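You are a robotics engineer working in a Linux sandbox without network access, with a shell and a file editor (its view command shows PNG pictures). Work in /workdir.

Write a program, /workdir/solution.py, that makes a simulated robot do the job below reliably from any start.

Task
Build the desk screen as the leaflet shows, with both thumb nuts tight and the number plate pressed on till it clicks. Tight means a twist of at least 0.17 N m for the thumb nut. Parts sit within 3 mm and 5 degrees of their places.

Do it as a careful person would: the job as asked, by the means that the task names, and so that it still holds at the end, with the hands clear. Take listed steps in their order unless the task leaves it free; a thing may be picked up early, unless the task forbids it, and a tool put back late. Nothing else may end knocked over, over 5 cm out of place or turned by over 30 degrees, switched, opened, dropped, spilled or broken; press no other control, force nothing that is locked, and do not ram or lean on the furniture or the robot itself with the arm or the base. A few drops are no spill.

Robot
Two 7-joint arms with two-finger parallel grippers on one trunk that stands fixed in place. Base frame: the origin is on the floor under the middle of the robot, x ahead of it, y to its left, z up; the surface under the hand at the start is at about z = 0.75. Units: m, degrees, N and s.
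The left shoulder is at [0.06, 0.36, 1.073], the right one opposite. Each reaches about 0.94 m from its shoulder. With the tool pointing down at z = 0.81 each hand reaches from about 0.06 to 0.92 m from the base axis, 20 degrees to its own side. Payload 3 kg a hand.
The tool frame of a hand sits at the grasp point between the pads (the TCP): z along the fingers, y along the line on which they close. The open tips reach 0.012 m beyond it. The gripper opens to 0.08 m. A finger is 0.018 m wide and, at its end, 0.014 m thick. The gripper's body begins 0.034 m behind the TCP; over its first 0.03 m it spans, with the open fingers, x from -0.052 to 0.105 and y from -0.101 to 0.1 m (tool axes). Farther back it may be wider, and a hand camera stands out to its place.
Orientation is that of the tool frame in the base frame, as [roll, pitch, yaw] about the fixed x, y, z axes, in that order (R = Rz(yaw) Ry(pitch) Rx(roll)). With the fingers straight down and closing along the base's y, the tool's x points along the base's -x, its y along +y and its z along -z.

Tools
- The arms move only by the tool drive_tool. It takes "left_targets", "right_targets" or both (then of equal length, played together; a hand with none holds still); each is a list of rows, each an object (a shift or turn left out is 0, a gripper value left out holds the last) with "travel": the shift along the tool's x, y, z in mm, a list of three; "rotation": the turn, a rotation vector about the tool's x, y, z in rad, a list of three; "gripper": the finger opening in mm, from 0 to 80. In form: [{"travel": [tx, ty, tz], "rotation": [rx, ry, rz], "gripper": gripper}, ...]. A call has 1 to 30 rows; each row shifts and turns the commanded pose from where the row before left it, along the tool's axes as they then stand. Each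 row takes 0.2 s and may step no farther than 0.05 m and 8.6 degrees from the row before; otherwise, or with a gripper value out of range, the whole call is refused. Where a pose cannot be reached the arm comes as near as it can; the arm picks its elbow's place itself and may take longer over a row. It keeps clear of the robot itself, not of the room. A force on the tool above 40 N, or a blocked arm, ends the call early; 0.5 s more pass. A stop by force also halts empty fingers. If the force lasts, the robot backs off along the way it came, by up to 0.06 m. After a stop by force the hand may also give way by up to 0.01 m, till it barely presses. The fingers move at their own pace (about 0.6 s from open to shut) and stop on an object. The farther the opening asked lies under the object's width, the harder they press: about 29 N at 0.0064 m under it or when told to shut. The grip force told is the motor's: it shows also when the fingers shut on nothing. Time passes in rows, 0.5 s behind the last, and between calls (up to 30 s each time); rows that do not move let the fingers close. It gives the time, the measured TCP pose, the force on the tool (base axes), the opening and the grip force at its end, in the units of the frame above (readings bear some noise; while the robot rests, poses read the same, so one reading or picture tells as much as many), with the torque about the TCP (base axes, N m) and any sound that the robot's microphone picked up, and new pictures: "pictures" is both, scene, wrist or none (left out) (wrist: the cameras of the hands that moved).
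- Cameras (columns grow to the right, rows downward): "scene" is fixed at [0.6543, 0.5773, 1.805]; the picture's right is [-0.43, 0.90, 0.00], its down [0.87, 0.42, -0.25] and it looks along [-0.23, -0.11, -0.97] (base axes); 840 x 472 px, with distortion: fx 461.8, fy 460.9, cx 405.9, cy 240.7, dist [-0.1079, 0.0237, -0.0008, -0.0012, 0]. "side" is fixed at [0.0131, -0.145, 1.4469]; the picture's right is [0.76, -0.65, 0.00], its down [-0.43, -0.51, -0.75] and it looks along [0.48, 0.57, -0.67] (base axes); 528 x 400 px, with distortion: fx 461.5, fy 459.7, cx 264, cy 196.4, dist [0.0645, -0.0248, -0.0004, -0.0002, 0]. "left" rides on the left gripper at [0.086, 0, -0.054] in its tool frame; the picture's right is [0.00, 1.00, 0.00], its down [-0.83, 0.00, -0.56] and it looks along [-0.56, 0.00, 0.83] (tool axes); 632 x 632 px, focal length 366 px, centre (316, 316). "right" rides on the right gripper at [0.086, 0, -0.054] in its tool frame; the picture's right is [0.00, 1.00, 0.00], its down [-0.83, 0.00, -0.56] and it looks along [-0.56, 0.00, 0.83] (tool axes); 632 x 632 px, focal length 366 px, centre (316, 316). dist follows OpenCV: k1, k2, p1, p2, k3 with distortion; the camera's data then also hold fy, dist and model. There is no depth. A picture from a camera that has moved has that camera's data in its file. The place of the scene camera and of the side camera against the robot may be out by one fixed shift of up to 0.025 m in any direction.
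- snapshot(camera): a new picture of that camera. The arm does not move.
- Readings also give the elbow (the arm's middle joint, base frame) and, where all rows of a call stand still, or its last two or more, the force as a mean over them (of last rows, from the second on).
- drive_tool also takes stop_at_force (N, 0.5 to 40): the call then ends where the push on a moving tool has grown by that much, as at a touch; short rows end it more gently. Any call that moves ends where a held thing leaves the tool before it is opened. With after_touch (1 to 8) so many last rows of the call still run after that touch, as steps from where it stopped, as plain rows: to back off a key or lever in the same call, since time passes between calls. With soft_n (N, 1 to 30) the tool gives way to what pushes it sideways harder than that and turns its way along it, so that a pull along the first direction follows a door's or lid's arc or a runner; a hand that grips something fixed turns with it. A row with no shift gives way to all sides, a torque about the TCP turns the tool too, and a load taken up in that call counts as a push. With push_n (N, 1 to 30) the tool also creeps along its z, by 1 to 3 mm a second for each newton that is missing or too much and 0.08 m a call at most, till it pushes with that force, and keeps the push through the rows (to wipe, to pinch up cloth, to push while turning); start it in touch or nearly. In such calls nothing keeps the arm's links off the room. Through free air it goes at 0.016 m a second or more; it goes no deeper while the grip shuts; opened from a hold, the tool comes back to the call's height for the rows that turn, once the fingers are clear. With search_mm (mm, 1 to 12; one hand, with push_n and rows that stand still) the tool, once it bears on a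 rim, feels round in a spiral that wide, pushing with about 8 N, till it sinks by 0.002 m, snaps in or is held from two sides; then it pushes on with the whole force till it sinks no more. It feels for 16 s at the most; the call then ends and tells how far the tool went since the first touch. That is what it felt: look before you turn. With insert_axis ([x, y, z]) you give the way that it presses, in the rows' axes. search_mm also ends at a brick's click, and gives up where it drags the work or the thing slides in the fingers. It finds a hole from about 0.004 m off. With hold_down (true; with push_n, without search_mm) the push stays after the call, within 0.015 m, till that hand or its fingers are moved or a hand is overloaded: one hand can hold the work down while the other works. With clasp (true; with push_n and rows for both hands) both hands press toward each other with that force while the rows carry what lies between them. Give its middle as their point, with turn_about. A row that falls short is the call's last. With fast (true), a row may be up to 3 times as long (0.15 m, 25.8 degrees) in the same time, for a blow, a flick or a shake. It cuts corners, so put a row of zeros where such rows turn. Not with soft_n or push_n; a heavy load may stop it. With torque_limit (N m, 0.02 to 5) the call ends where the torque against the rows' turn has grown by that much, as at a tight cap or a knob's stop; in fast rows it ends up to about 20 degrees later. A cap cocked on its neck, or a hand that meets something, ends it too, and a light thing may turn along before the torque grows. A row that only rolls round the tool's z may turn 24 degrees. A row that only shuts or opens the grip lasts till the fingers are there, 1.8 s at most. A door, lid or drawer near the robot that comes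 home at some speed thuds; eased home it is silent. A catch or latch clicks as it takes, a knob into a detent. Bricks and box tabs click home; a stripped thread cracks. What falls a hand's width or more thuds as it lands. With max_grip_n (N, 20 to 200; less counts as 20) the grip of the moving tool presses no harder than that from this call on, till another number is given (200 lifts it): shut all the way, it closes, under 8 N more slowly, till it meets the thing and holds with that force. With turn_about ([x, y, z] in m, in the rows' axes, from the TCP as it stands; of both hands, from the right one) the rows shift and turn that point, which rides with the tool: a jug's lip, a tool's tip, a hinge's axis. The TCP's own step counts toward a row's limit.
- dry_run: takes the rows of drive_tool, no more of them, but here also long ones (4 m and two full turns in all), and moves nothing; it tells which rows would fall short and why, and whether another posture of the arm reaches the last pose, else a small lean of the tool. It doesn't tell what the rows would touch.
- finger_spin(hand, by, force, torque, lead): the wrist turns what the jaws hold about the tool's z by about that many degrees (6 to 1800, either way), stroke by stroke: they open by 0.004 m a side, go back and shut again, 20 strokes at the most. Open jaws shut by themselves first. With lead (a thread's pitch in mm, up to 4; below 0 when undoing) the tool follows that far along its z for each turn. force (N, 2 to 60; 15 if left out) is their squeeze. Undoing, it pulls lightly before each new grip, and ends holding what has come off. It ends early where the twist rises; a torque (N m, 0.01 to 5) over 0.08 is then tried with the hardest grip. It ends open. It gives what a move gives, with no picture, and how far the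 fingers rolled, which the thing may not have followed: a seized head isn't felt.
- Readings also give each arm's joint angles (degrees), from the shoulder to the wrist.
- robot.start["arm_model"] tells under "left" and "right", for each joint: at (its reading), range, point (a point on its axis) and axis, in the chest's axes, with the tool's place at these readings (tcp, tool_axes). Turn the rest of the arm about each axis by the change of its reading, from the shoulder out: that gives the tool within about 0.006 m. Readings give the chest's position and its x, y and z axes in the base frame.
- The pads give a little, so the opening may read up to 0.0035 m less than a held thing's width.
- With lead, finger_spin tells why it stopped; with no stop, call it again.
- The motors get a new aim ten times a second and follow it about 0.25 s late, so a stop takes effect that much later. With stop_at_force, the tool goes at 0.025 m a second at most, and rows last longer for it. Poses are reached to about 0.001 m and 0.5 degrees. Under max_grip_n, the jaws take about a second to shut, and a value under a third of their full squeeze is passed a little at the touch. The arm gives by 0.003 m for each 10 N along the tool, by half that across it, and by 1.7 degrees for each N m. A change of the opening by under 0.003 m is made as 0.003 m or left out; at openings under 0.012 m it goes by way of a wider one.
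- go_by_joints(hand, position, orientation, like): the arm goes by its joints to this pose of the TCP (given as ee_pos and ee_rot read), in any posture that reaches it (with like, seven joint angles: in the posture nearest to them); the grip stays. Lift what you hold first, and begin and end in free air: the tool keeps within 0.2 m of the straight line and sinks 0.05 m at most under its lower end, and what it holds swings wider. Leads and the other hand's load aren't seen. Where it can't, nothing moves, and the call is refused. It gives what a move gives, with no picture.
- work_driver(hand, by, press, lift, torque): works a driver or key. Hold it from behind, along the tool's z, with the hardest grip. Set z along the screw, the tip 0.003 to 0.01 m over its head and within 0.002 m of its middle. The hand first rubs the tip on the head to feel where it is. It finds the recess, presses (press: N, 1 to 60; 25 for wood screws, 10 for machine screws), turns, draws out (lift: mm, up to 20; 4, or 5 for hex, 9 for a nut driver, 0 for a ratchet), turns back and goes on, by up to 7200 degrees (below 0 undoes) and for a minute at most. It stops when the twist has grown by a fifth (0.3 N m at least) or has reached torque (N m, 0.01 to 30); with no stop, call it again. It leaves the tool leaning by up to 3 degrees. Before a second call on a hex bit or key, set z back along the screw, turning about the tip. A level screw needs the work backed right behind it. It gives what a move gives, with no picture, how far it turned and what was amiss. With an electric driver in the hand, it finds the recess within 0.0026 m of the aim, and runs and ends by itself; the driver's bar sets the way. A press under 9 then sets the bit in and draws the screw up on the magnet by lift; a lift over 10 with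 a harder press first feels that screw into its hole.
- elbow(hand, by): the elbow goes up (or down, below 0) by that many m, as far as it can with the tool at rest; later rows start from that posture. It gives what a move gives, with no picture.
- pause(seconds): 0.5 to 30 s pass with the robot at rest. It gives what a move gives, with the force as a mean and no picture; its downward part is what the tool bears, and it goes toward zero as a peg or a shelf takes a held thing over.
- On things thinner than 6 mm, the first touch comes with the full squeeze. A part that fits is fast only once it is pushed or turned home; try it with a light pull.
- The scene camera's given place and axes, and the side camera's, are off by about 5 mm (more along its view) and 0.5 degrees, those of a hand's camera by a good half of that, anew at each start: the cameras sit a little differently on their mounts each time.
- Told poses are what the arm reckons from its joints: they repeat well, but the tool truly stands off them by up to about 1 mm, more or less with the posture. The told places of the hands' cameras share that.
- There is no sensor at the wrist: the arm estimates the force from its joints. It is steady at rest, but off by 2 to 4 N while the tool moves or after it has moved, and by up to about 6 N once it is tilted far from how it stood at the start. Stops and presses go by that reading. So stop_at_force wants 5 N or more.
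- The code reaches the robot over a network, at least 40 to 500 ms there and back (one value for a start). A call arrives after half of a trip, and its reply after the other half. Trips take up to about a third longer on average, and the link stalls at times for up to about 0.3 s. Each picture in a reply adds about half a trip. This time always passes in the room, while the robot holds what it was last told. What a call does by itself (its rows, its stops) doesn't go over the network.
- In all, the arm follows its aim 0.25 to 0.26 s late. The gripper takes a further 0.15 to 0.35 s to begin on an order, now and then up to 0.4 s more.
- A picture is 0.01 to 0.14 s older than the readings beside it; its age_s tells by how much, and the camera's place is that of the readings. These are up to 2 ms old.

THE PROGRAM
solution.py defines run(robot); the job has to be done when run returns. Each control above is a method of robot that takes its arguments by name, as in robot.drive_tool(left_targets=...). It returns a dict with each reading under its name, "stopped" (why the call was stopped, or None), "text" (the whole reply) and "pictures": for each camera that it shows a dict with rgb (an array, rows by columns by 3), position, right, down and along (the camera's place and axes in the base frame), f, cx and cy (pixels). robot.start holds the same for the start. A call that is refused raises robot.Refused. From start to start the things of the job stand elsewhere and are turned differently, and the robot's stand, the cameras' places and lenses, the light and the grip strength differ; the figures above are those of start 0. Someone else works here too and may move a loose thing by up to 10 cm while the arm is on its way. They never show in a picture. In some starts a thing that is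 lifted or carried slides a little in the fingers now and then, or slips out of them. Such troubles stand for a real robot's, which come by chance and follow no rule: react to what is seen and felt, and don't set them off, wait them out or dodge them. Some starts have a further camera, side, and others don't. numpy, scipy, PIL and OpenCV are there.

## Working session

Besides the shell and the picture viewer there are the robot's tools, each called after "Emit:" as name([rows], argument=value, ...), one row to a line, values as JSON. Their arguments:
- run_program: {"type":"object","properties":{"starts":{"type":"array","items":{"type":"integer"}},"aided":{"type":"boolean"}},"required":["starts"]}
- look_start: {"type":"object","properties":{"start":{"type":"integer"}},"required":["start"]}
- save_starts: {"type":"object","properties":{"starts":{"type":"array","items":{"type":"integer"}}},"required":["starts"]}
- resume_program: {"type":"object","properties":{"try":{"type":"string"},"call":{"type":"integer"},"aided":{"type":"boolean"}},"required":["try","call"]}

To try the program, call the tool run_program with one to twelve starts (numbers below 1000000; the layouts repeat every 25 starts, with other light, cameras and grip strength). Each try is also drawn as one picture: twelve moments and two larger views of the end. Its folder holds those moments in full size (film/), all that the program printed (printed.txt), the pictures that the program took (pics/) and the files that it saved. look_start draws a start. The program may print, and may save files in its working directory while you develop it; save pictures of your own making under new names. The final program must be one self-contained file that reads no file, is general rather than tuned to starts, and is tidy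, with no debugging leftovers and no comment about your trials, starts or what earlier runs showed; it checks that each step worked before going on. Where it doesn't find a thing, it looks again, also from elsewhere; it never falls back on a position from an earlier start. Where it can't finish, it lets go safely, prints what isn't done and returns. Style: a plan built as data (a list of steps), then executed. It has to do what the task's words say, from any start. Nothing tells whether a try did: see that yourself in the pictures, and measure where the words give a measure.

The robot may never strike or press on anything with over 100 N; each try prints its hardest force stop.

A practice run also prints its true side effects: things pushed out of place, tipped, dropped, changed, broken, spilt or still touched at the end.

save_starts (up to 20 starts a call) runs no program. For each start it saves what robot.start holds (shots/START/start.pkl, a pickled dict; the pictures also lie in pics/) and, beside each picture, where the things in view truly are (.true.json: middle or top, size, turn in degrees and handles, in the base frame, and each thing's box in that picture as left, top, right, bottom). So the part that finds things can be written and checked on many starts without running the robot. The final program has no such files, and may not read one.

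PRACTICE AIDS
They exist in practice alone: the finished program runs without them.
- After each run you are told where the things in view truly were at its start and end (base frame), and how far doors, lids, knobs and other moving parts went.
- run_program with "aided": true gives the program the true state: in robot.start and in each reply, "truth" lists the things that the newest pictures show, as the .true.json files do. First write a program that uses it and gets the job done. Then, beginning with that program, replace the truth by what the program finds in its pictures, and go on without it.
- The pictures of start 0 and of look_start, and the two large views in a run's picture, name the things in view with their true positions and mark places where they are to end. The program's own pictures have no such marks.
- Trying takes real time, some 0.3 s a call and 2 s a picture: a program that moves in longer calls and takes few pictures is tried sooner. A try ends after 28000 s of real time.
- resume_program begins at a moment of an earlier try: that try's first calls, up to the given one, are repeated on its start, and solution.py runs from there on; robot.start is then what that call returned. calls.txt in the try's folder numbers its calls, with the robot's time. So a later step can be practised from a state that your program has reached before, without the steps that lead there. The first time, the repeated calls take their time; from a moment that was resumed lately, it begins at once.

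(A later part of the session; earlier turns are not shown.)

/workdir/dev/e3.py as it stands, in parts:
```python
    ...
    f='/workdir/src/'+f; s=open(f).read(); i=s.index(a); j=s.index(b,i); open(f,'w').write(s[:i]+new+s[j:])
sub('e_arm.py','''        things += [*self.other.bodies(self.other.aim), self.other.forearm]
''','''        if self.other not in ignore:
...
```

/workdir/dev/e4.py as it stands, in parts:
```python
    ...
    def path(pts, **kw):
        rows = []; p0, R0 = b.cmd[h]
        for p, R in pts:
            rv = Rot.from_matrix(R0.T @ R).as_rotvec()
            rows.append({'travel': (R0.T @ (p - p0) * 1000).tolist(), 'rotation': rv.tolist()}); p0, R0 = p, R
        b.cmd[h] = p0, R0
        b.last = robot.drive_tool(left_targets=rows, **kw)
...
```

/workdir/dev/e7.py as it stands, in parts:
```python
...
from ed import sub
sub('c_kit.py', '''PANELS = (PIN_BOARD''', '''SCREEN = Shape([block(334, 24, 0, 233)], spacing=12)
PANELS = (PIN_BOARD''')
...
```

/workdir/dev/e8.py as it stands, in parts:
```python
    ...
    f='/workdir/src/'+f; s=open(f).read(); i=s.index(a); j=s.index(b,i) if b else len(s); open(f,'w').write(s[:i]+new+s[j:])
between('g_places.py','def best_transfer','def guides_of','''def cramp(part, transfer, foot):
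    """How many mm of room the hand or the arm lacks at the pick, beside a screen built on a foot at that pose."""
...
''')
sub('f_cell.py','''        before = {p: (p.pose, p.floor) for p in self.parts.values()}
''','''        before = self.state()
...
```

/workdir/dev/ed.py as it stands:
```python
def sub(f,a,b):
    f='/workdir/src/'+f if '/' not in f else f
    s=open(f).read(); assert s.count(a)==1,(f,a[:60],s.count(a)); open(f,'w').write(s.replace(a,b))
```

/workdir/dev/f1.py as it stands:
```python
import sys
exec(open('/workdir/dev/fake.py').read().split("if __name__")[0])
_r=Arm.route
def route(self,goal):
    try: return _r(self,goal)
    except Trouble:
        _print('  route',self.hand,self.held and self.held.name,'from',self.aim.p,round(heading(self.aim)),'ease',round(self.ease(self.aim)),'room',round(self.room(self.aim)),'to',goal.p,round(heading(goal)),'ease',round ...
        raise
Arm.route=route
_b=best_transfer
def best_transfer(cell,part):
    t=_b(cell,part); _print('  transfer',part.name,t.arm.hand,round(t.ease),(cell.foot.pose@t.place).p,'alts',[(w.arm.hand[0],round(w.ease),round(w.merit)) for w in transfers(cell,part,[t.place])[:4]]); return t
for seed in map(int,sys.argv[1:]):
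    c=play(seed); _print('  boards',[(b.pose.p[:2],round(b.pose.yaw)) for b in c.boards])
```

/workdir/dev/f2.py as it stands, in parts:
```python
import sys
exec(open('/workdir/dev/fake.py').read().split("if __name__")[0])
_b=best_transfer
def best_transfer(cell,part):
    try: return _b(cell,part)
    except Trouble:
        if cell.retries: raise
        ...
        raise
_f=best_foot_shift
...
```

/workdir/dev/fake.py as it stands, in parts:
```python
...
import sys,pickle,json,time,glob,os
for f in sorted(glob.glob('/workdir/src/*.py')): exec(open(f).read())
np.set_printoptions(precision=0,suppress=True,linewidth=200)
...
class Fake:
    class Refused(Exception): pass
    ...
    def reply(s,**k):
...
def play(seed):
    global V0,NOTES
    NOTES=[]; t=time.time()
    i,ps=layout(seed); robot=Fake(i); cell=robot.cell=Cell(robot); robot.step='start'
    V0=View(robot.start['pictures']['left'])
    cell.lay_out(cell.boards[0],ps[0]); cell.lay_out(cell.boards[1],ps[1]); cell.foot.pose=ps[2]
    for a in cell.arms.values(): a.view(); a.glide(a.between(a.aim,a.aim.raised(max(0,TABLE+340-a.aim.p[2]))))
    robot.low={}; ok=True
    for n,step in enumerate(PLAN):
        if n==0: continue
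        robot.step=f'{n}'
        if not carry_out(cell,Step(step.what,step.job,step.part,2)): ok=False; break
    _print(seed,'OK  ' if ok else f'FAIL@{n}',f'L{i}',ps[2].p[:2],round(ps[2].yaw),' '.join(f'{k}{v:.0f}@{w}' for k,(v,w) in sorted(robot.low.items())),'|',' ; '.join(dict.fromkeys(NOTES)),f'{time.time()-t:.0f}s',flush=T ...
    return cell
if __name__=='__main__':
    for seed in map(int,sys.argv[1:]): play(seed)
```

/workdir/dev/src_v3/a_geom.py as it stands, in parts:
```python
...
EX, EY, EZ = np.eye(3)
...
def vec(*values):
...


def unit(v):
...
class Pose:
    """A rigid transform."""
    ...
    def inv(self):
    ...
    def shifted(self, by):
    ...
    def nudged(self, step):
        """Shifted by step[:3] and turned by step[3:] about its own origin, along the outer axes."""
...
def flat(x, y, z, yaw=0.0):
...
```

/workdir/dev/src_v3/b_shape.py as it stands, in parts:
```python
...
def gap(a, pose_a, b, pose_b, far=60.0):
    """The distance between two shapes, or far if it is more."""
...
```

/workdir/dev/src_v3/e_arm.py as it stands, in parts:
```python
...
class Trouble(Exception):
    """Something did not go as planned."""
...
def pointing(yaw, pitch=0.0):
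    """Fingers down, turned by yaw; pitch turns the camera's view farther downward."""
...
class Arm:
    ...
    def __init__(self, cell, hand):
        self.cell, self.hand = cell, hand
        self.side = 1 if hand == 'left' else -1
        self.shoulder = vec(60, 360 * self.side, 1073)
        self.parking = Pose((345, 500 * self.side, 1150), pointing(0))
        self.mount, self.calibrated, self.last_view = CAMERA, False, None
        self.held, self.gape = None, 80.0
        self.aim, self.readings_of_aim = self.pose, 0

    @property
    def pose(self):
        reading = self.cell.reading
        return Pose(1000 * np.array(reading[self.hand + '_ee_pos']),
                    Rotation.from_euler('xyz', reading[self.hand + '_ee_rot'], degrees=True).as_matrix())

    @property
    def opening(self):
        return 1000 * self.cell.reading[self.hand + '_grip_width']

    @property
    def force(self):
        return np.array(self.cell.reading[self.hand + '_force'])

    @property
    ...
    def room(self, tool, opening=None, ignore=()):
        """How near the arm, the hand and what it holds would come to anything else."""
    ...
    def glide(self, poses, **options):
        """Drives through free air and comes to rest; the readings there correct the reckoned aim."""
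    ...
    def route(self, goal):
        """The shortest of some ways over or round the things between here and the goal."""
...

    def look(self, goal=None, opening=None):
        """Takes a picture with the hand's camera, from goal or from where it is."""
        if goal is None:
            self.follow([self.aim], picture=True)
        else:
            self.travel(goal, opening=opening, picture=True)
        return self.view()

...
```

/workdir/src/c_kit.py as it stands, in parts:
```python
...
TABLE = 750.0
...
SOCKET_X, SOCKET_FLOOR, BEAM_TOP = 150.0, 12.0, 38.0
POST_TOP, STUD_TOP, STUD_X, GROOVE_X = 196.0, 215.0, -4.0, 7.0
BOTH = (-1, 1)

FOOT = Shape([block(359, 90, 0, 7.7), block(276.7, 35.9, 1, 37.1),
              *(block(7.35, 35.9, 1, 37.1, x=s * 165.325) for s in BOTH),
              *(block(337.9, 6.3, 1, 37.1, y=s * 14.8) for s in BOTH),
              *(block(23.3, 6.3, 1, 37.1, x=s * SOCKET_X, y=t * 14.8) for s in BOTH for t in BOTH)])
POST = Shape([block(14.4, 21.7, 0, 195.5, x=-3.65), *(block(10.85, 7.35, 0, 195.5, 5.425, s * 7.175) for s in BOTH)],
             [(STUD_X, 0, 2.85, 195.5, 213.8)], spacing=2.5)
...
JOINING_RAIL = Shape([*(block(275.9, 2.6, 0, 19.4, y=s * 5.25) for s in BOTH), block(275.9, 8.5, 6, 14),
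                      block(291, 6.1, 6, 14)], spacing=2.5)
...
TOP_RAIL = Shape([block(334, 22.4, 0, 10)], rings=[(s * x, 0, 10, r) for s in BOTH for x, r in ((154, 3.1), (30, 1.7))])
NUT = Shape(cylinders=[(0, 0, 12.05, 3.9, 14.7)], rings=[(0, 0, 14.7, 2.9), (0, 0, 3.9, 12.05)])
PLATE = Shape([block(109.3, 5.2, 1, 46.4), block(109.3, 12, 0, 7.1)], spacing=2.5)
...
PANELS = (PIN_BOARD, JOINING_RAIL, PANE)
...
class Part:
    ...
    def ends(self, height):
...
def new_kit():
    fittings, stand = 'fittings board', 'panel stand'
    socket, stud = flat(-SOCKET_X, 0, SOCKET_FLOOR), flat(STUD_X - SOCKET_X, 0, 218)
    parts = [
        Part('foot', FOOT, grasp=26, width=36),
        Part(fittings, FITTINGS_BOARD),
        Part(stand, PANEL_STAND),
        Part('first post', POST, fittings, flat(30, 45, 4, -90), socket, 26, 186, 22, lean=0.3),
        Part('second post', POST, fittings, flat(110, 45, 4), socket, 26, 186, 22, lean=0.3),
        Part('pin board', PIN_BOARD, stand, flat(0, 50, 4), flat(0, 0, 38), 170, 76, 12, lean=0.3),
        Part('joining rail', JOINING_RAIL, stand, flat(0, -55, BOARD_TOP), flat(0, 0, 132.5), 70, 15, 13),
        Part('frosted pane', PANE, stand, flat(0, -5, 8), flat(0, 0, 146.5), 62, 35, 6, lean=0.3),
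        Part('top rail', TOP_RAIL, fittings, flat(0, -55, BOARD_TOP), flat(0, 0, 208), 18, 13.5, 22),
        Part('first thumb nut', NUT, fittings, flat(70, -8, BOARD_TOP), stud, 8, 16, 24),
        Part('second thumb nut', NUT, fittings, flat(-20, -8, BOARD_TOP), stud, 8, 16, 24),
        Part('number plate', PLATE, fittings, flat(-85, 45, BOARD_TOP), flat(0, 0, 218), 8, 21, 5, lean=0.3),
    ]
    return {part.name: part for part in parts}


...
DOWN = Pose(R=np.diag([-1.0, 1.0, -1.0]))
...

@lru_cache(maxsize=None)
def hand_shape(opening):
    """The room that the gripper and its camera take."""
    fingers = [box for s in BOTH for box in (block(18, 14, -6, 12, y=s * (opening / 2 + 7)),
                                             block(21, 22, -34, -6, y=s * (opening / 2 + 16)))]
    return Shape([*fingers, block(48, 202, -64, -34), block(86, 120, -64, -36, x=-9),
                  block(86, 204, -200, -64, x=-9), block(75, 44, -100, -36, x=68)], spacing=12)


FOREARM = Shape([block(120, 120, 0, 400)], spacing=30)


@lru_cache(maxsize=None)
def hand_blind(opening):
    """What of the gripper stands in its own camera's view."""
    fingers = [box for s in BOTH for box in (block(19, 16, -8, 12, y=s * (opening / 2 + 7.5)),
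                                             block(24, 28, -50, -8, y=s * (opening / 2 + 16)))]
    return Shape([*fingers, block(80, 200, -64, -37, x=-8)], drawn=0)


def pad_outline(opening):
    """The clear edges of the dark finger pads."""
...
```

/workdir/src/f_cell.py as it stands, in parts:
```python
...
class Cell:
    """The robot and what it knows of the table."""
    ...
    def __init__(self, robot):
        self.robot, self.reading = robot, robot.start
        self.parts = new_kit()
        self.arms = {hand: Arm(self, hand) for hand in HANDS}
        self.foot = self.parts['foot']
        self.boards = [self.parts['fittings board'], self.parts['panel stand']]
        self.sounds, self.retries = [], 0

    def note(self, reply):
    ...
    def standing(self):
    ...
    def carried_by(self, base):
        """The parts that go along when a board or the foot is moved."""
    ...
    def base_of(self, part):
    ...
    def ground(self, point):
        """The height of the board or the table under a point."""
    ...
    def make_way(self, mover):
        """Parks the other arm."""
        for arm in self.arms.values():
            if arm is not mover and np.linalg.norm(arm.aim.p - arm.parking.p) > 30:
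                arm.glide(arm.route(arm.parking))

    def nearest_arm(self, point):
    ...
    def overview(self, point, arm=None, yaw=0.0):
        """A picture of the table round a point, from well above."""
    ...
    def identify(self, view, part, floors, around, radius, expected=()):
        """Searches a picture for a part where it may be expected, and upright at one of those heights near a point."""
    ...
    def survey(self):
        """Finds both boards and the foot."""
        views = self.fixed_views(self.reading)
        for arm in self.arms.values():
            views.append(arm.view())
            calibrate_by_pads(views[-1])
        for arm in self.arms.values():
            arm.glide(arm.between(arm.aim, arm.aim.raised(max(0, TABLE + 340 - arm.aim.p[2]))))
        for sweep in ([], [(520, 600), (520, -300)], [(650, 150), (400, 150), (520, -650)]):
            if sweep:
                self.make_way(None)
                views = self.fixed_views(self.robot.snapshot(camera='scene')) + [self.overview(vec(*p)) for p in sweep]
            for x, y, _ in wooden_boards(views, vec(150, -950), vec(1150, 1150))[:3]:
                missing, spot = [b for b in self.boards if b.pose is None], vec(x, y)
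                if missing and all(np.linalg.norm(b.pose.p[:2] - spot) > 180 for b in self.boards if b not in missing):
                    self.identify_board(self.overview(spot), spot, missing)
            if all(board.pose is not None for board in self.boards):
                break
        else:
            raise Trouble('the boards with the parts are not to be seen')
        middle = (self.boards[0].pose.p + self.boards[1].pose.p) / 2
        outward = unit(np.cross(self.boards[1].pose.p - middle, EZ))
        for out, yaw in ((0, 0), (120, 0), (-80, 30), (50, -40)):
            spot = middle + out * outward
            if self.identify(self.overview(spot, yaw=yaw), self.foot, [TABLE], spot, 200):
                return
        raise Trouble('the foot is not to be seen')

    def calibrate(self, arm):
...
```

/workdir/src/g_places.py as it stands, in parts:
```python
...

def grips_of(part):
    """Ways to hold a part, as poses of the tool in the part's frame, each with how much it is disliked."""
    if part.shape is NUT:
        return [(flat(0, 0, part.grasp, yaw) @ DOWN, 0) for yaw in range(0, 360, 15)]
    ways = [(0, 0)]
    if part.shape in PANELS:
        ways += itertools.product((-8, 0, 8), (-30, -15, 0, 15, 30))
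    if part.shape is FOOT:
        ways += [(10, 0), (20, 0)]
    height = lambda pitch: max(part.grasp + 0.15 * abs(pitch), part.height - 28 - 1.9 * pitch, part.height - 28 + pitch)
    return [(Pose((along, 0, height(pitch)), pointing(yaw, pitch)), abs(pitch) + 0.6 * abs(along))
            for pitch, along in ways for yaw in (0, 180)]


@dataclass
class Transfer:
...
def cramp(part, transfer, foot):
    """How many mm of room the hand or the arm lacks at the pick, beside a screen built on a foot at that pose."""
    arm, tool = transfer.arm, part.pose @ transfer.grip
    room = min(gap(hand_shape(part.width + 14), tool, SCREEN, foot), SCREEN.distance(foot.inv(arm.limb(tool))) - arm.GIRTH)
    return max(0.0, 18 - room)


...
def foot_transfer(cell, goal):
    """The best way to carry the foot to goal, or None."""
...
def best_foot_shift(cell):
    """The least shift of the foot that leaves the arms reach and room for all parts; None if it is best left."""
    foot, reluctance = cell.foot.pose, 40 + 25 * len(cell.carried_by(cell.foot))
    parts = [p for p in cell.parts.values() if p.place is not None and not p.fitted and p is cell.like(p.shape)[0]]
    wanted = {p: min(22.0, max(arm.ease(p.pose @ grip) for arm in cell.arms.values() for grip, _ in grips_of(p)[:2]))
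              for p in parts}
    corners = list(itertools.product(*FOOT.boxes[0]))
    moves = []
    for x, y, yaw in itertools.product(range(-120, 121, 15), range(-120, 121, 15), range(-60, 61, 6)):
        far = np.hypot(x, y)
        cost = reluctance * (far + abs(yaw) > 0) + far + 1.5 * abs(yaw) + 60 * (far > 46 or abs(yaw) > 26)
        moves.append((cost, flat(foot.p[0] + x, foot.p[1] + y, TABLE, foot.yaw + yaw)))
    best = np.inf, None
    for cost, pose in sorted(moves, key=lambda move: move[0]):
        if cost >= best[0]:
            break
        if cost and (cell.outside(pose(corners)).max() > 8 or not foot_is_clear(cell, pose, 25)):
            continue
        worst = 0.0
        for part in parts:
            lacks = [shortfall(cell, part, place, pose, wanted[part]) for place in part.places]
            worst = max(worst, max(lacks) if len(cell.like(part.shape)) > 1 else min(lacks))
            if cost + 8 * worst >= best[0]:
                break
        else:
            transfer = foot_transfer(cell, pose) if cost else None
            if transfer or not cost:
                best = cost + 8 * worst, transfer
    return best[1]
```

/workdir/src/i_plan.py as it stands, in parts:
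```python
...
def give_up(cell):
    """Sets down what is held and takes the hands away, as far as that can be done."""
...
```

```bash
cd /workdir && cat > dev/e9.py <<'EOF'
import sys; sys.path.insert(0,'/workdir/dev')
from ed import sub
sub('g_places.py','''    return max(0.0, 18 - room)
''','''    return max(0.0, 18 - room) + 6 * np.clip(6 - room, 0, 6)
''')
sub('g_places.py','''        ways += [(10, 0), (20, 0)]''','''        ways += [(10, 0), (20, 0), (0, -35), (0, 35), (0, -70), (0, 70)]''')
sub('f_cell.py','''            if self.identify(self.overview(spot, yaw=yaw), self.foot, [TABLE], spot, 200):
                return
        raise Trouble('the foot is not to be seen')
''','''            if self.identify(self.overview(spot, yaw=yaw), self.foot, [TABLE], spot, 200):
                return
        raise Trouble('the foot is not to be seen')
''')
sub('e_arm.py','''        self.parking = Pose((345, 500 * self.side, 1150), pointing(0))
''','')
sub('e_arm.py','''    @property
    def forearm(self):''','''    @property
    def parking(self):
        """Where the hand waits: high up, on its own side of the work."""
        return Pose((345, self.side * max(500, self.side * self.cell.middle[1] + 300), 1150), pointing(0))

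    @property
    def forearm(self):''')
sub('f_cell.py','''        self.sounds, self.retries = [], 0
''','''        self.middle, self.sounds, self.retries = np.zeros(3), [], 0
''')
sub('f_cell.py','''        middle = (self.boards[0].pose.p + self.boards[1].pose.p) / 2
        outward = unit(np.cross(self.boards[1].pose.p - middle, EZ))
''','''        self.middle = (self.boards[0].pose.p + self.boards[1].pose.p) / 2
        outward = unit(np.cross(self.boards[1].pose.p - self.middle, EZ))
''')
sub('f_cell.py','''            spot = middle + out * outward''','''            spot = self.middle + out * outward''')
sub('/workdir/dev/fake.py','''cell.foot.pose=ps[2]
''','''cell.foot.pose=ps[2]; cell.middle=(ps[0].p+ps[1].p)/2
''')
EOF
python3 dev/e9.py; cat > dev/fk.sh <<'EOF'
#!/bin/bash
cd /workdir; export OMP_NUM_THREADS=1
timeout 570 python3 dev/fake.py $(seq $1 2 $2) > /tmp/f0.txt 2>&1 & timeout 570 python3 dev/fake.py $(seq $(($1+1)) 2 $2) > /tmp/f1.txt 2>&1; wait
cat /tmp/f0.txt /tmp/f1.txt | wc -l; cat /tmp/f0.txt /tmp/f1.txt | grep -E "FAIL|unwatched|ease-|room-|room[0-9]@|sight[012]?[0-9]@|arm |Error" | cut -c1-220
EOF
chmod +x dev/fk.sh; dev/fk.sh 100 300
```

```text
197
118 OK   L9 [751. -32.] 109 ease4@9 room20@6 sight0@5 | shift0 [-30. -15.  18.] 9s
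124 FAIL@3 L21 [439. 437.] 176 ease15@2 room26@2 sight72@1 | shift0 [-15. -30.  18.] ; the right arm finds no clear way 3s
150 FAIL@6 L13 [454. 435.] -82 ease38@1 room22@5 sight61@5 | shift0 [ 30.  30. -18.] ; neither hand can get at the joining rail 4s
158 FAIL@11 L10 [530. -78.] 3 ease4@10 room20@6 sight38@10 | neither hand can get at the number plate 179s
168 OK   L9 [762. -59.] 118 ease3@5 room21@2 sight0@5 | shift0 [-45.   0.  12.] 10s
266 OK   L9 [743. -25.] -36 ease3@5 room19@6 sight0@5 | shift0 [-30. -30. -18.] 7s
189 OK   L9 [756. -54.] -36 ease-2@5 room19@6 sight38@9 | shift0 [-45.   0. -18.] 7s
291 FAIL@6 L1 [550. 411.] -43 ease53@3 room22@5 sight61@5 | the right arm finds no clear way 2s
```

```bash
cd /workdir; OMP_NUM_THREADS=1 python3 dev/f1.py 124 291 | cut -c1-250; OMP_NUM_THREADS=1 python3 dev/f2.py 150 | grep -v "foot grip" | cut -c1-200| head -12;  OMP_NUM_THREADS=1 python3 dev/f2.py 158 | cut -c1-200 | sed 's/np.float64//g' | tail -10
```

```text
  transfer first post right 24 [279. 371. 762.] alts [('r', 24, 16), ('l', -46, -46), ('r', -39, -67), ('l', -46, -68)]
  transfer second post left 45 [569. 444. 762.] alts [('l', 45, 28), ('l', 45, 26), ('r', -162, -173), ('r', -162, -173)]
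  route right None from [ 219.  356. 1034.] -166 ease 48 room 60 to [ 345. -500. 1150.] 0 ease 165 room [60, 60, 60, 60, 60] w/o other 60 other [ 345.  692. 1150.]
  transfer second post left 45 [569. 444. 762.] alts [('l', 45, 28), ('l', 45, 26), ('r', -162, -173), ('r', -162, -173)]
  route right None from [ 219.  356. 1034.] -166 ease 48 room 60 to [ 345. -500. 1150.] 0 ease 165 room [60, 60, 60, 60, 60] w/o other 60 other [ 345.  692. 1150.]
124 FAIL@3 L21 [439. 437.] 176 ease15@2 room26@2 sight72@1 | shift0 [-15. -30.  18.] ; the right arm finds no clear way 3s
  boards [(array([577.,  79.]), -9), (array([493., 706.]), 4)]
  transfer first post left 45 [441. 514. 762.] alts [('l', 45, 44), ('l', -7, -17), ('r', -163, -163), ('r', -163, -195)]
  transfer second post left 45 [659. 308. 762.] alts [('l', 45, 26), ('l', -35, -63), ('r', -107, -109), ('r', -107, -118)]
  transfer pin board left 45 [550. 411. 788.] alts [('l', 45, 45), ('l', 45, 45), ('l', 45, 37), ('l', 45, 37)]
  transfer joining rail left 45 [550. 411. 882.] alts [('l', 45, 45), ('l', 45, 45), ('l', 45, 37), ('l', 45, 37)]
  route right None from [ 404.  249. 1112.] 48 ease 167 room 32 to [ 345. -500. 1150.] 0 ease 165 room [60, 60, 60, 60, 60] w/o other 60 other [550. 411. 919.]
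  transfer joining rail left 45 [550. 411. 882.] alts [('l', 45, 45), ('l', 45, 45), ('l', 45, 37), ('l', 45, 37)]
  route right None from [ 404.  249. 1112.] 48 ease 167 room 32 to [ 345. -500. 1150.] 0 ease 165 room [60, 60, 60, 60, 60] w/o other 60 other [550. 411. 919.]
291 FAIL@6 L1 [550. 411.] -43 ease53@3 room22@5 sight61@5 | the right arm finds no clear way 1s
  boards [(array([510., 131.]), -15), (array([543., 747.]), 1)]
   left [-30.   0.  16.] 8 cramp 8 pick (np.float64(1.8), 'frosted pane') put 0.0
   left [-30.   0.  16.] 8 cramp 8 pick (np.float64(1.8), 'frosted pane') put 0.0
150 FAIL@6 L13 [454. 435.] -82 ease38@1 room22@5 sight61@5 | shift0 [ 30.  30. -18.] ; neither hand can get at the joining rail 4s
  boards [(array([480., 163.]), 3), (array([461., 774.]), 6)]
  foot grip [-35.   0.  26.] [((0.0), 'number plate'), ((0.0), 'second post')]
  foot grip [-35.   0.  26.] [((0.0), 'number plate'), ((13.2), 'fittings board')]
  foot grip [35.  0. 26.] [((0.0), 'number plate'), ((12.3), 'fittings board')]
  foot grip [35.  0. 26.] [((0.0), 'first post'), ((0.0), 'number plate')]
  foot grip [-70.   0.  26.] [((0.0), 'number plate'), ((0.0), 'second post')]
  foot grip [-70.   0.  26.] [((0.0), 'number plate'), ((13.7), 'fittings board')]
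  foot grip [70.  0. 26.] [((0.0), 'number plate'), ((12.0), 'fittings board')]
  foot grip [70.  0. 26.] [((0.0), 'first post'), ((0.0), 'number plate')]
158 FAIL@11 L10 [530. -78.] 3 ease4@10 room20@6 sight38@10 | neither hand can get at the number plate 3s
  boards [(array([ 630., -210.]), 5), (array([585., 388.]), 3)]
```

```bash
cd /workdir && cat > dev/e10.py <<'EOF'
import sys; sys.path.insert(0,'/workdir/dev')
from ed import sub
def between(f,a,b,new):
    f='/workdir/src/'+f; s=open(f).read(); i=s.index(a); j=s.index(b,i) if b else len(s); open(f,'w').write(s[:i]+new+s[j:])
between('g_places.py','def grips_of','@dataclass','''@lru_cache(maxsize=None)
def grips_of(part):
    """Ways to hold a part, as poses of the tool in the part's frame, each with how much it is disliked."""
    if part.shape is NUT:
        return [(flat(0, 0, part.grasp, yaw) @ DOWN, 0) for yaw in range(0, 360, 15)]
    ways, posts = [(0, 0, 0)], []
    if part.shape in PANELS:
        ways = itertools.product((0, -8, 8), (0, -15, 15, -30, 30), [0])
        posts = [flat(0, 0, 0, flip) @ SOCKET for flip in (0, 180)]
    if part.shape is FOOT:
        ways += [(10, 0, 0), (20, 0, 0), (0, 0, 14)]
    grips = []
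    for (pitch, along, up), yaw in itertools.product(ways, (0, 180)):
        height = max(part.grasp + up + 0.15 * abs(pitch), part.height - 28 + max(pitch, -1.9 * pitch))
        grip = Pose((along, 0, height), pointing(yaw, pitch))
        if all(gap(hand_shape(part.width + 14), part.place @ grip, POST, post) > 4 for post in posts):
            grips.append((grip, abs(pitch) + 0.6 * abs(along) + 3 * up))
    return grips


''')
sub('c_kit.py','''BOTH = (-1, 1)
''','''SOCKET = flat(-SOCKET_X, 0, SOCKET_FLOOR)
BOTH = (-1, 1)
''')
sub('c_kit.py','''    socket, stud = flat(-SOCKET_X, 0, SOCKET_FLOOR), flat(STUD_X - SOCKET_X, 0, 218)''','''    stud = flat(STUD_X - SOCKET_X, 0, 218)''')
sub('c_kit.py','''flat(30, 45, 4, -90), socket,''','''flat(30, 45, 4, -90), SOCKET,''')
sub('c_kit.py','''flat(110, 45, 4), socket,''','''flat(110, 45, 4), SOCKET,''')
sub('g_places.py','''    foot, reluctance = cell.foot.pose, 40 + 25 * len(cell.carried_by(cell.foot))
''','''    foot, reluctance = cell.foot.pose, 40 + 25 * len(cell.carried_by(cell.foot))
    if not foot_transfer(cell, foot):
        return None
''')
sub('f_cell.py','''            if arm is not mover and np.linalg.norm(arm.aim.p - arm.parking.p) > 30:
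                arm.glide(arm.route(arm.parking))
''','''            if arm is not mover and np.linalg.norm(arm.aim.p - arm.parking.p) > 30:
                arm.park()
''')
sub('e_arm.py','''    def look(self, goal=None, opening=None):''','''    def park(self):
        """Goes to where it waits; from a tight spot it first draws back without turning."""
        try:
            way = self.route(self.parking)
        except Trouble:
            self.glide(self.route(self.aim.shifted(150 * unit((self.parking.p - self.aim.p) * (1, 1, 0)))))
            way = self.route(self.parking)
        self.glide(way)

    def look(self, goal=None, opening=None):''')
EOF
python3 dev/e10.py; OMP_NUM_THREADS=1 python3 dev/fake.py 124 291 150 158 9 18 12 15 17| cut -c1-250
```

```text
124 OK   L21 [439. 437.] 176 ease4@10 room23@7 sight38@10 | shift0 [-15. -30.  18.] ; the right arm finds no clear way 7s
291 OK   L1 [550. 411.] -43 ease4@10 room22@5 sight38@9 |  3s
150 OK   L13 [454. 435.] -82 ease4@10 room22@5 sight40@9 | shift0 [-30.  15.   0.] 6s
158 OK   L10 [530. -78.] 3 ease4@9 room23@7 sight38@10 | shift0 [ 0. 45.  0.] 4s
9 OK   L9 [747. -42.] -32 ease4@9 room12@1 sight38@9 | shift0 [-45.   0. -18.] 8s
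18 OK   L18 [528. -60.] -3 ease4@9 room23@2 sight34@4 | shift2 [ 0. 30. -0.] 5s
12 OK   L12 [527.  71.] 134 ease4@9 room23@5 sight40@9 |  4s
15 OK   L15 [610.  66.] 122 ease4@9 room22@2 sight40@9 |  4s
17 OK   L17 [445. 424.] -74 ease4@10 room22@5 sight40@9 | shift0 [-45.   0. -24.] 5s
```

```bash
cd /workdir && OMP_NUM_THREADS=1 python3 dev/f1.py 124 | grep -v transfer | cut -c1-250; dev/fk.sh 300 500
```

```text
  route right None from [ 219.  356. 1034.] -166 ease 48 room 60 to [ 345. -500. 1150.] 0 ease 165 room [60, 60, 60, 60, 60] w/o other 60 other [ 345.  692. 1150.]
  route right None from [ 345. -500. 1150.] 0 ease 165 room 60 to [ 252.  364. 1053.] 14 ease 28 room [60, 53, 7, 0, 0] w/o other 60 other [ 345.  692. 1150.]
124 OK   L21 [439. 437.] 176 ease4@10 room23@7 sight38@10 | shift0 [-15. -30.  18.] ; the right arm finds no clear way 7s
  boards [(array([577.,  79.]), -9), (array([493., 706.]), 4)]
201
366 OK   L0 [511. 355.] 176 ease-0@3 room8@1 sight38@10 | shift0 [-30.  15.   0.] 8s
376 OK   L9 [761. -39.] 138 ease4@9 room21@2 sight0@5 | shift0 [-75.   0.  -6.] 8s
446 OK   L1 [592. 408.] 120 ease4@9 room9@6 sight38@10 |  4s
454 FAIL@2 L9 [766. -58.] -35 ease15@1 room21@1 sight72@1 | shift0 [  0.   0. -18.] ; neither hand can get at the first post 9s
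383 OK   L6 [565. 332.] 173 ease4@9 room6@1 sight38@9 | shift0 [ 0. 15.  0.] 3s
```

```bash
cd /workdir && cat > dev/f3.py <<'EOF'
import sys
exec(open('/workdir/dev/fake.py').read().split("if __name__")[0].replace("step.part,2)","step.part,6)").replace("ok=False; break","ok=False; give_up(cell); break"))
def chance(p): return RNG.random()<p
def has_slid(*a): return chance(0.2)
def slid_by(cell,view,part): return 15.0 if part.holder.aim.p[2]<part.origin.p[2]+part.grasp+45 and chance(0.1) else 0.0
def measure_grip(*a): return not chance(0.03)
_check=Cell.check
def check(self,view,part):
    if part.shape in (NUT,PLATE,TOP_RAIL,JOINING_RAIL) and not self.retries and chance(0.25):
        base=self.base_of(part)
        for _ in range(300):
            a=RNG.uniform(0,7); p=part.pose.nudged(vec(*RNG.uniform(30,100)*vec(np.cos(a),np.sin(a)),0,0,0,RNG.uniform(-30,30)))
            if all(self.ground(p(q))>TABLE for q in part.ends(0)*0.7) and all(gap(part.shape,p,o.shape,o.pose)>8 for o in self.standing() if o not in (part,base)):
                NOTES.append(f'moved {part.name} to {base.pose.inv(p.p)[:2]}'); part.pose=p; part.strayed=True; raise Trouble('moved')
Cell.check=check
_enter=enter
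def enter(*a): return _enter(*a) and not chance(0.25)
def spin(s,**k):
    if chance(0.1): raise s.Refused('spin')
    return s.reply(stopped='twist')
Fake.finger_spin=spin
for seed in map(int,sys.argv[1:]):
    RNG=np.random.default_rng(seed); play(seed)
EOF
export OMP_NUM_THREADS=1; timeout 560 python3 dev/f3.py $(seq 0 24) $(seq 600 640) > /tmp/f0.txt 2>&1 & timeout 560 python3 dev/f3.py $(seq 641 705) > /tmp/f1.txt 2>&1; wait; cat /tmp/f0.txt /tmp/f1.txt | wc -l; cat /tmp/f0.txt /tmp/f1.txt | grep -E "FAIL|unwatched|ease-|room-|room[0-9]@|sight[012]?[0-9]@|arm |Error|File" | sed -E 's/the [a-z ]+ (slid in the fingers|has to be taken anew)( ;)?//g; s/ +/ /g' | cut -c1-260
```

```text
131
1 FAIL@6 L1 [476. 405.] -12 ease20@2 room24@1 sight50@6 | shift0 [ 0. 15. -6.] ; moved joining rail to [ 31. -45.] ; moved ; neither hand can get at the joining rail 1s
2 FAIL@8 L2 [513. 467.] -19 ease64@3 room19@6 sight50@6 | moved top rail to [-38. -51.] ; moved ; neither hand can get at the top rail 2s
3 FAIL@8 L3 [452. 82.] 107 ease57@3 room22@5 sight50@6 | shift0 [ 0. 0. 12.] ; moved top rail to [-30. -47.] ; moved ; neither hand can get at the top rail 4s
6 FAIL@8 L6 [554. 376.] -168 ease38@2 room21@6 sight50@6 | moved joining rail to [ 39. -63.] ; moved ; moved top rail to [-34. -49.] ; neither hand can get at the top rail 2s
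8 FAIL@8 L8 [533. 94.] -143 ease12@8 room20@6 sight50@6 | shift0 [-30. -30. -12.] ; moved top rail to [-34. -46.] ; moved ; neither hand can get at the top rail 3s
11 FAIL@8 L11 [557. 86.] 156 ease11@7 room18@6 sight50@6 | moved top rail to [-37. -42.] ; moved ; neither hand can get at the top rail 2s
12 FAIL@8 L12 [527. 71.] 134 ease20@5 room23@5 sight50@6 | moved top rail to [-30. -43.] ; moved ; neither hand can get at the top rail 3s
13 FAIL@8 L13 [558. 399.] 4 ease57@3 room24@5 sight50@6 | moved joining rail to [-42. -55.] ; moved ; moved top rail to [-45. -52.] ; neither hand can get at the top rail 2s
20 FAIL@6 L20 [601. 411.] -106 ease15@6 room8@6 sight50@6 | shift0 [0. 0. 6.] ; moved joining rail to [-24. -28.] ; moved ; neither hand can get at the joining rail 2s
21 FAIL@8 L21 [526. 354.] 173 ease42@2 room23@5 sight50@6 | the frosted pane is not to be seen in the fingers ; moved top rail to [-32. -58.] ; moved ; neither hand can get at the top rail 2s
604 FAIL@6 L4 [477. 454.] -21 ease40@3 room22@5 sight50@6 | the first post is not to be seen in the fingers ; moved joining rail to [ 49. -35.] ; moved ; neither hand can get at the joining rail 1s
606 FAIL@6 L17 [483. 389.] -46 ease23@2 room23@5 sight50@6 | shift0 [15. 0. 36.] ; moved joining rail to [-31. -44.] ; moved ; neither hand can get at the joining rail 2s
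608 FAIL@6 L9 [757. -21.] -20 ease7@5 room21@1 sight50@6 | shift0 [-75. 15. -30.] ; moved joining rail to [ 37. -47.] ; moved ; neither hand can get at the joining rail 4s
609 OK L22 [582. 408.] -37 ease4@9 room9@6 sight38@9 | the second post is not to be seen in the fingers ; moved number plate to [-11. 52.] ; moved 5s
612 FAIL@6 L17 [507. 424.] -149 ease34@5 room23@5 sight50@6 | moved joining rail to [ 31. -30.] ; moved ; neither hand can get at the joining rail 1s
616 OK L9 [756. -44.] -33 ease-4@5 room18@2 sight38@9 | shift0 [-60. -15. -18.] ; moved first thumb nut to [151. 38.] ; moved ; 8s
619 FAIL@8 L8 [595. 80.] 11 ease14@2 room21@2 sight50@6 | shift0 [-30. -30. -24.] ; moved top rail to [-45. -47.] ; moved ; neither hand can get at the top rail 7s
621 FAIL@6 L7 [524. 364.] 178 ease39@2 room21@2 sight50@6 | moved joining rail to [-39. -46.] ; moved ; neither hand can get at the joining rail 1s
622 OK L9 [763. -42.] -42 ease4@5 room21@2 sight9@9 | shift0 [-90. 30. -6.] ; spin 8s
623 OK L19 [536. 471.] -14 ease4@9 room22@6 sight9@10 | shift0 [ 0. 0. 18.] ; spin 4s
626 OK L20 [472. 420.] -11 ease4@9 room20@6 sight9@10 | shift0 [ 0. 0. -12.] ; the frosted pane is not to be seen in the fingers ; the frosted pane does not go in ; moved second thumb nut to [-94. -14.] ; moved ; spin ; moved number plate to [-42. 41.] 4s
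630 OK L8 [612. 67.] 81 ease4@10 room19@10 sight9@9 | shift0 [-45. 0. 24.] ; the first post is not to be seen in the fingers ; moved joining rail to [ 39. -71.] ; moved ; spin ; moved second thumb nut to [-61. -49.] ; 9s
632 OK L9 [743. -48.] -37 ease-2@5 room21@2 sight38@9 | shift0 [-60. 45. -12.] ; 8s
636 OK L4 [554. 398.] 4 ease4@10 room21@2 sight7@9 | spin ; moved second thumb nut to [-51. -24.] ; moved ; 4s
637 OK L3 [483. 78.] 25 ease4@9 room22@5 sight10@10 | moved first thumb nut to [ 40. -42.] ; moved ; spin 4s
638 FAIL@8 L21 [597. 431.] 5 ease20@8 room21@6 sight50@6 | moved joining rail to [ 38. -58.] ; moved ; moved top rail to [-35. -42.] ; neither hand can get at the top rail 2s
639 FAIL@6 L21 [564. 391.] 2 ease35@2 room23@5 sight50@6 | moved joining rail to [ 37. -44.] ; moved ; neither hand can get at the joining rail 1s
641 FAIL@8 L19 [449. 411.] 14 ease14@5 room24@1 sight50@6 | shift0 [0. 0. 6.] ; moved top rail to [-53. -34.] ; moved ; neither hand can get at the top rail 2s
644 FAIL@6 L13 [456. 417.] -117 ease33@2 room23@5 sight50@6 | shift0 [ 15. 15. -18.] ; moved joining rail to [-42. 30.] ; moved ; neither hand can get at the joining rail 2s
645 OK L3 [527. 73.] 140 ease4@10 room21@2 sight11@9 | spin 4s
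650 FAIL@6 L24 [629. 55.] 126 ease28@6 room21@2 sight50@6 | moved joining rail to [ 42. -33.] ; moved ; neither hand can get at the joining rail 1s
652 FAIL@6 L13 [583. 396.] -108 ease44@6 room14@6 sight50@6 | moved joining rail to [ 30. -30.] ; moved ; neither hand can get at the joining rail 2s
662 FAIL@8 L9 [749. -44.] -36 ease7@1 room21@2 sight50@6 | shift0 [-75. 45. -12.] ; moved top rail to [-33. -48.] ; moved ; neither hand can get at the top rail 6s
667 FAIL@6 L13 [584. 405.] -30 ease62@3 room24@1 sight50@6 | shift0 [-15. 0. 24.] ; the pin board is not to be seen in the fingers ; moved joining rail to [ 51. -44.] ; moved ; neither hand can get at the joining rail 2s
670 OK L8 [697. 50.] 158 ease4@10 room22@5 sight12@9 | shift0 [-105. -15. 0.] ; moved first thumb nut to [ 96. -27.] ; moved ; spin ; moved number plate to [-121. 20.] ; 7s
674 OK L16 [540. 89.] 31 ease4@9 room20@6 sight9@10 | shift0 [-30. -30. -12.] ; moved top rail to [-46. -75.] ; moved ; spin ; 8s
675 FAIL@6 L16 [514. 75.] 132 ease47@6 room21@2 sight50@6 | moved joining rail to [12. 27.] ; moved ; neither hand can get at the joining rail 2s
677 OK L7 [471. 437.] -29 ease4@9 room21@6 sight8@10 | shift0 [15. 0. 24.] ; moved joining rail to [ 31. -64.] ; moved ; moved first thumb nut to [132. 1.] ; moved second thumb nut to [51. -6.] ; spin ; moved number plate to [-44. -6.] 5s
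678 OK L16 [609. 66.] -125 ease4@9 room23@5 sight7@10 | shift0 [-90. -30. -12.] ; moved joining rail to [ 34. -60.] ; moved ; moved top rail to [ 34. -52.] ; spin ; moved number plate to [-52. 32.] 10s
679 OK L16 [534. 92.] -147 ease4@9 room22@2 sight9@10 | shift0 [-30. -30. -6.] ; moved joining rail to [ 30. -61.] ; moved ; moved first thumb nut to [129. -33.] ; spin ; moved number plate to [-107. -26.] 6s
681 FAIL@6 L16 [531. -36.] -2 ease15@5 room21@2 sight50@6 | shift0 [ 0. 30. -6.] ; moved joining rail to [ 49. -35.] ; moved ; neither hand can get at the joining rail 2s
685 FAIL@6 L22 [472. 444.] -179 ease23@2 room23@5 sight50@6 | shift0 [ 0. 0. -18.] ; moved joining rail to [ 16. -28.] ; moved ; neither hand can get at the joining rail 1s
686 FAIL@8 L23 [579. 70.] 153 ease15@8 room21@2 sight50@6 | the second post is not to be seen in the fingers ; moved top rail to [-38. -46.] ; moved ; neither hand can get at the top rail 2s
688 OK L1 [524. 446.] -75 ease4@10 room22@5 sight10@9 | shift0 [ 30. -15. -18.] ; the pin board is not to be seen in the fingers ; spin ; 5s
694 OK L22 [567. 397.] -138 ease4@10 room20@6 sight9@9 | spin 3s
695 FAIL@6 L2 [554. 411.] 7 ease62@3 room23@5 sight50@6 | moved joining rail to [-23. -27.] ; moved ; neither hand can get at the joining rail 1s
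696 FAIL@2 L9 [770. -55.] -35 ease15@1 room21@1 sight72@1 | shift0 [ 0. 0. -18.] ; neither hand can get at the first post 8s
697 OK L18 [541. 72.] 179 ease4@9 room20@6 sight9@10 | moved first thumb nut to [130. 31.] ; moved ; spin 4s
702 OK L3 [552. 83.] -5 ease4@10 room21@2 sight9@9 | shift0 [ 0. 0. -12.] ; spin ; 4s
703 OK L24 [492. 13.] 1 ease-2@9 room20@6 sight38@9 | moved first thumb nut to [44. 35.] ; moved ; 5s
```

```bash
cd /workdir && grep -h -o "heard: [a-z, ]*" runs/02[0135]_start*/log.txt | sort | uniq -c; for d in runs/02[35]_start*; do echo -n "$(basename $d): "; grep -o "#[0-9]*\] TEXT.*heard: [a-z, ]*" $d/log.txt | sed -E 's/\] TEXT.*heard://' | tr '\n' ' '; grep "LOWERED number" $d/log.txt | cut -c1-75; done; grep -h "TEXT" runs/02[35]_start*/log.txt | sed -E 's/^\[[^]]*\] TEXT //; s/\(.[lr].,.*//; s/[0-9.]+/N/g' | cut -c1-130 | sort | uniq -c | sort -rn | head -20
```

```text
     32 heard: snap 
      2 heard: thud 
023_start15: #242 snap  [1111.6 #241] LOWERED number plate [ 0.3  -0.41  1.51  0.13 -0.11  0.04] [ 
023_start16: #235 snap  [1044.2 #234] LOWERED number plate [  0.4    0.19 -11.74   0.02  -0.84   0.
023_start17: 023_start18: 023_start19: #231 snap  [ 982.8 #230] LOWERED number plate [ 0.44  0.49  1.5   0.04  0.2  -0.01] [-
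023_start20: #227 snap  [1039.1 #226] LOWERED number plate [0.93 0.06 1.11 0.14 0.11 0.34] [-0.7 -1
023_start21: #246 snap  [1055.6 #245] LOWERED number plate [-0.26 -0.09 -8.47 -0.04  0.42  0.07] [0
023_start22: #227 snap  [ 991.8 #226] LOWERED number plate [ 0.51  0.24  1.63  0.   -0.17  0.07] [ 
023_start23: #224 snap  [ 984.0 #223] LOWERED number plate [ 0.22 -0.39  1.68 -0.05  0.15  0.01] [-
023_start24: #275 snap  [1179.4 #274] LOWERED number plate [-0.47 -0.05  2.18 -0.11  0.14  0.03] [ 
025_start12: #233 snap  [1020.6 #232] LOWERED number plate [ 0.77  0.45  1.82  0.03 -0.01 -0.07] [ 
025_start15: #252 snap  [1177.5 #251] LOWERED number plate [ 0.2  -0.46  1.44  0.05  0.05 -0.19] [ 
025_start16: #248 snap  [1072.8 #247] LOWERED number plate [ 0.25 -0.19  1.92 -0.02 -0.44  0.1 ] [1
025_start17: #255 snap  [1117.5 #254] LOWERED number plate [-0.49 -0.19  1.85  0.06  0.32 -0.  ] [-
025_start18: #244 snap  [1062.6 #243] LOWERED number plate [-0.17  0.03  1.89 -0.14 -0.26 -0.01] [0
025_start20: #240 snap  [1091.3 #239] LOWERED number plate [-2.25  0.32  0.24  0.12 -0.12 -0.12] [-
     93 stopped in row N (left hand): the force on the tool changed by as much as was asked; the commanded pose now lies on the row's line
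     60 fingers rolled: N | strokes: N
     39 stopped in row N (right hand): the force on the tool changed by as much as was asked; the commanded pose now lies on the row's lin
     32 fingers rolled: N | strokes: N | stopped: the twist at the wrist rose to the torque asked for
     17 stopped in row N (right hand): the torque grew by the amount asked; the commanded pose is now the measured one
     14 heard: snap 
     13 stopped in row N (left hand): the torque grew by the amount asked; the commanded pose is now the measured one
      2 the left forearm leant on something, up to N N
      1 the left forearm leant on something, up to N N 
```

```bash
cd /workdir && ls runs | tail -30 && grep -n "leant" runs/*/log.txt | head -20; wc -l src/*
```

```text
020_start33
020_start34
020_start35
020_start36
020_start9
021_start26
021_start27
021_start32
021_start34
021_start36
021_start37
021_start38
021_start9
022_start32
023_start15
023_start16
023_start17
023_start18
023_start19
023_start20
023_start21
023_start22
023_start23
023_start24
025_start12
025_start15
025_start16
025_start17
025_start18
025_start20
runs/019_start9/log.txt:13:[  87.7 #5] TEXT the right wrist leant on something, up to 8 N
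runs/023_start16/log.txt:133:[ 326.0 #93] TEXT the left forearm leant on something, up to 23 N
runs/023_start16/log.txt:135:[ 327.4 #94] TEXT the left forearm leant on something, up to 23 N
runs/023_start16/log.txt:137:[ 330.1 #95] TEXT the left forearm leant on something, up to 22 N ('l', array([539.7, 320.6, 812.1]), array([ 1.2,  0.1, -0.4]))
   95 src/a_geom.py
  110 src/b_shape.py
  117 src/c_kit.py
  301 src/d_vision.py
  268 src/e_arm.py
  319 src/f_cell.py
  170 src/g_places.py
  352 src/h_jobs.py
   70 src/i_plan.py
 1802 total
```

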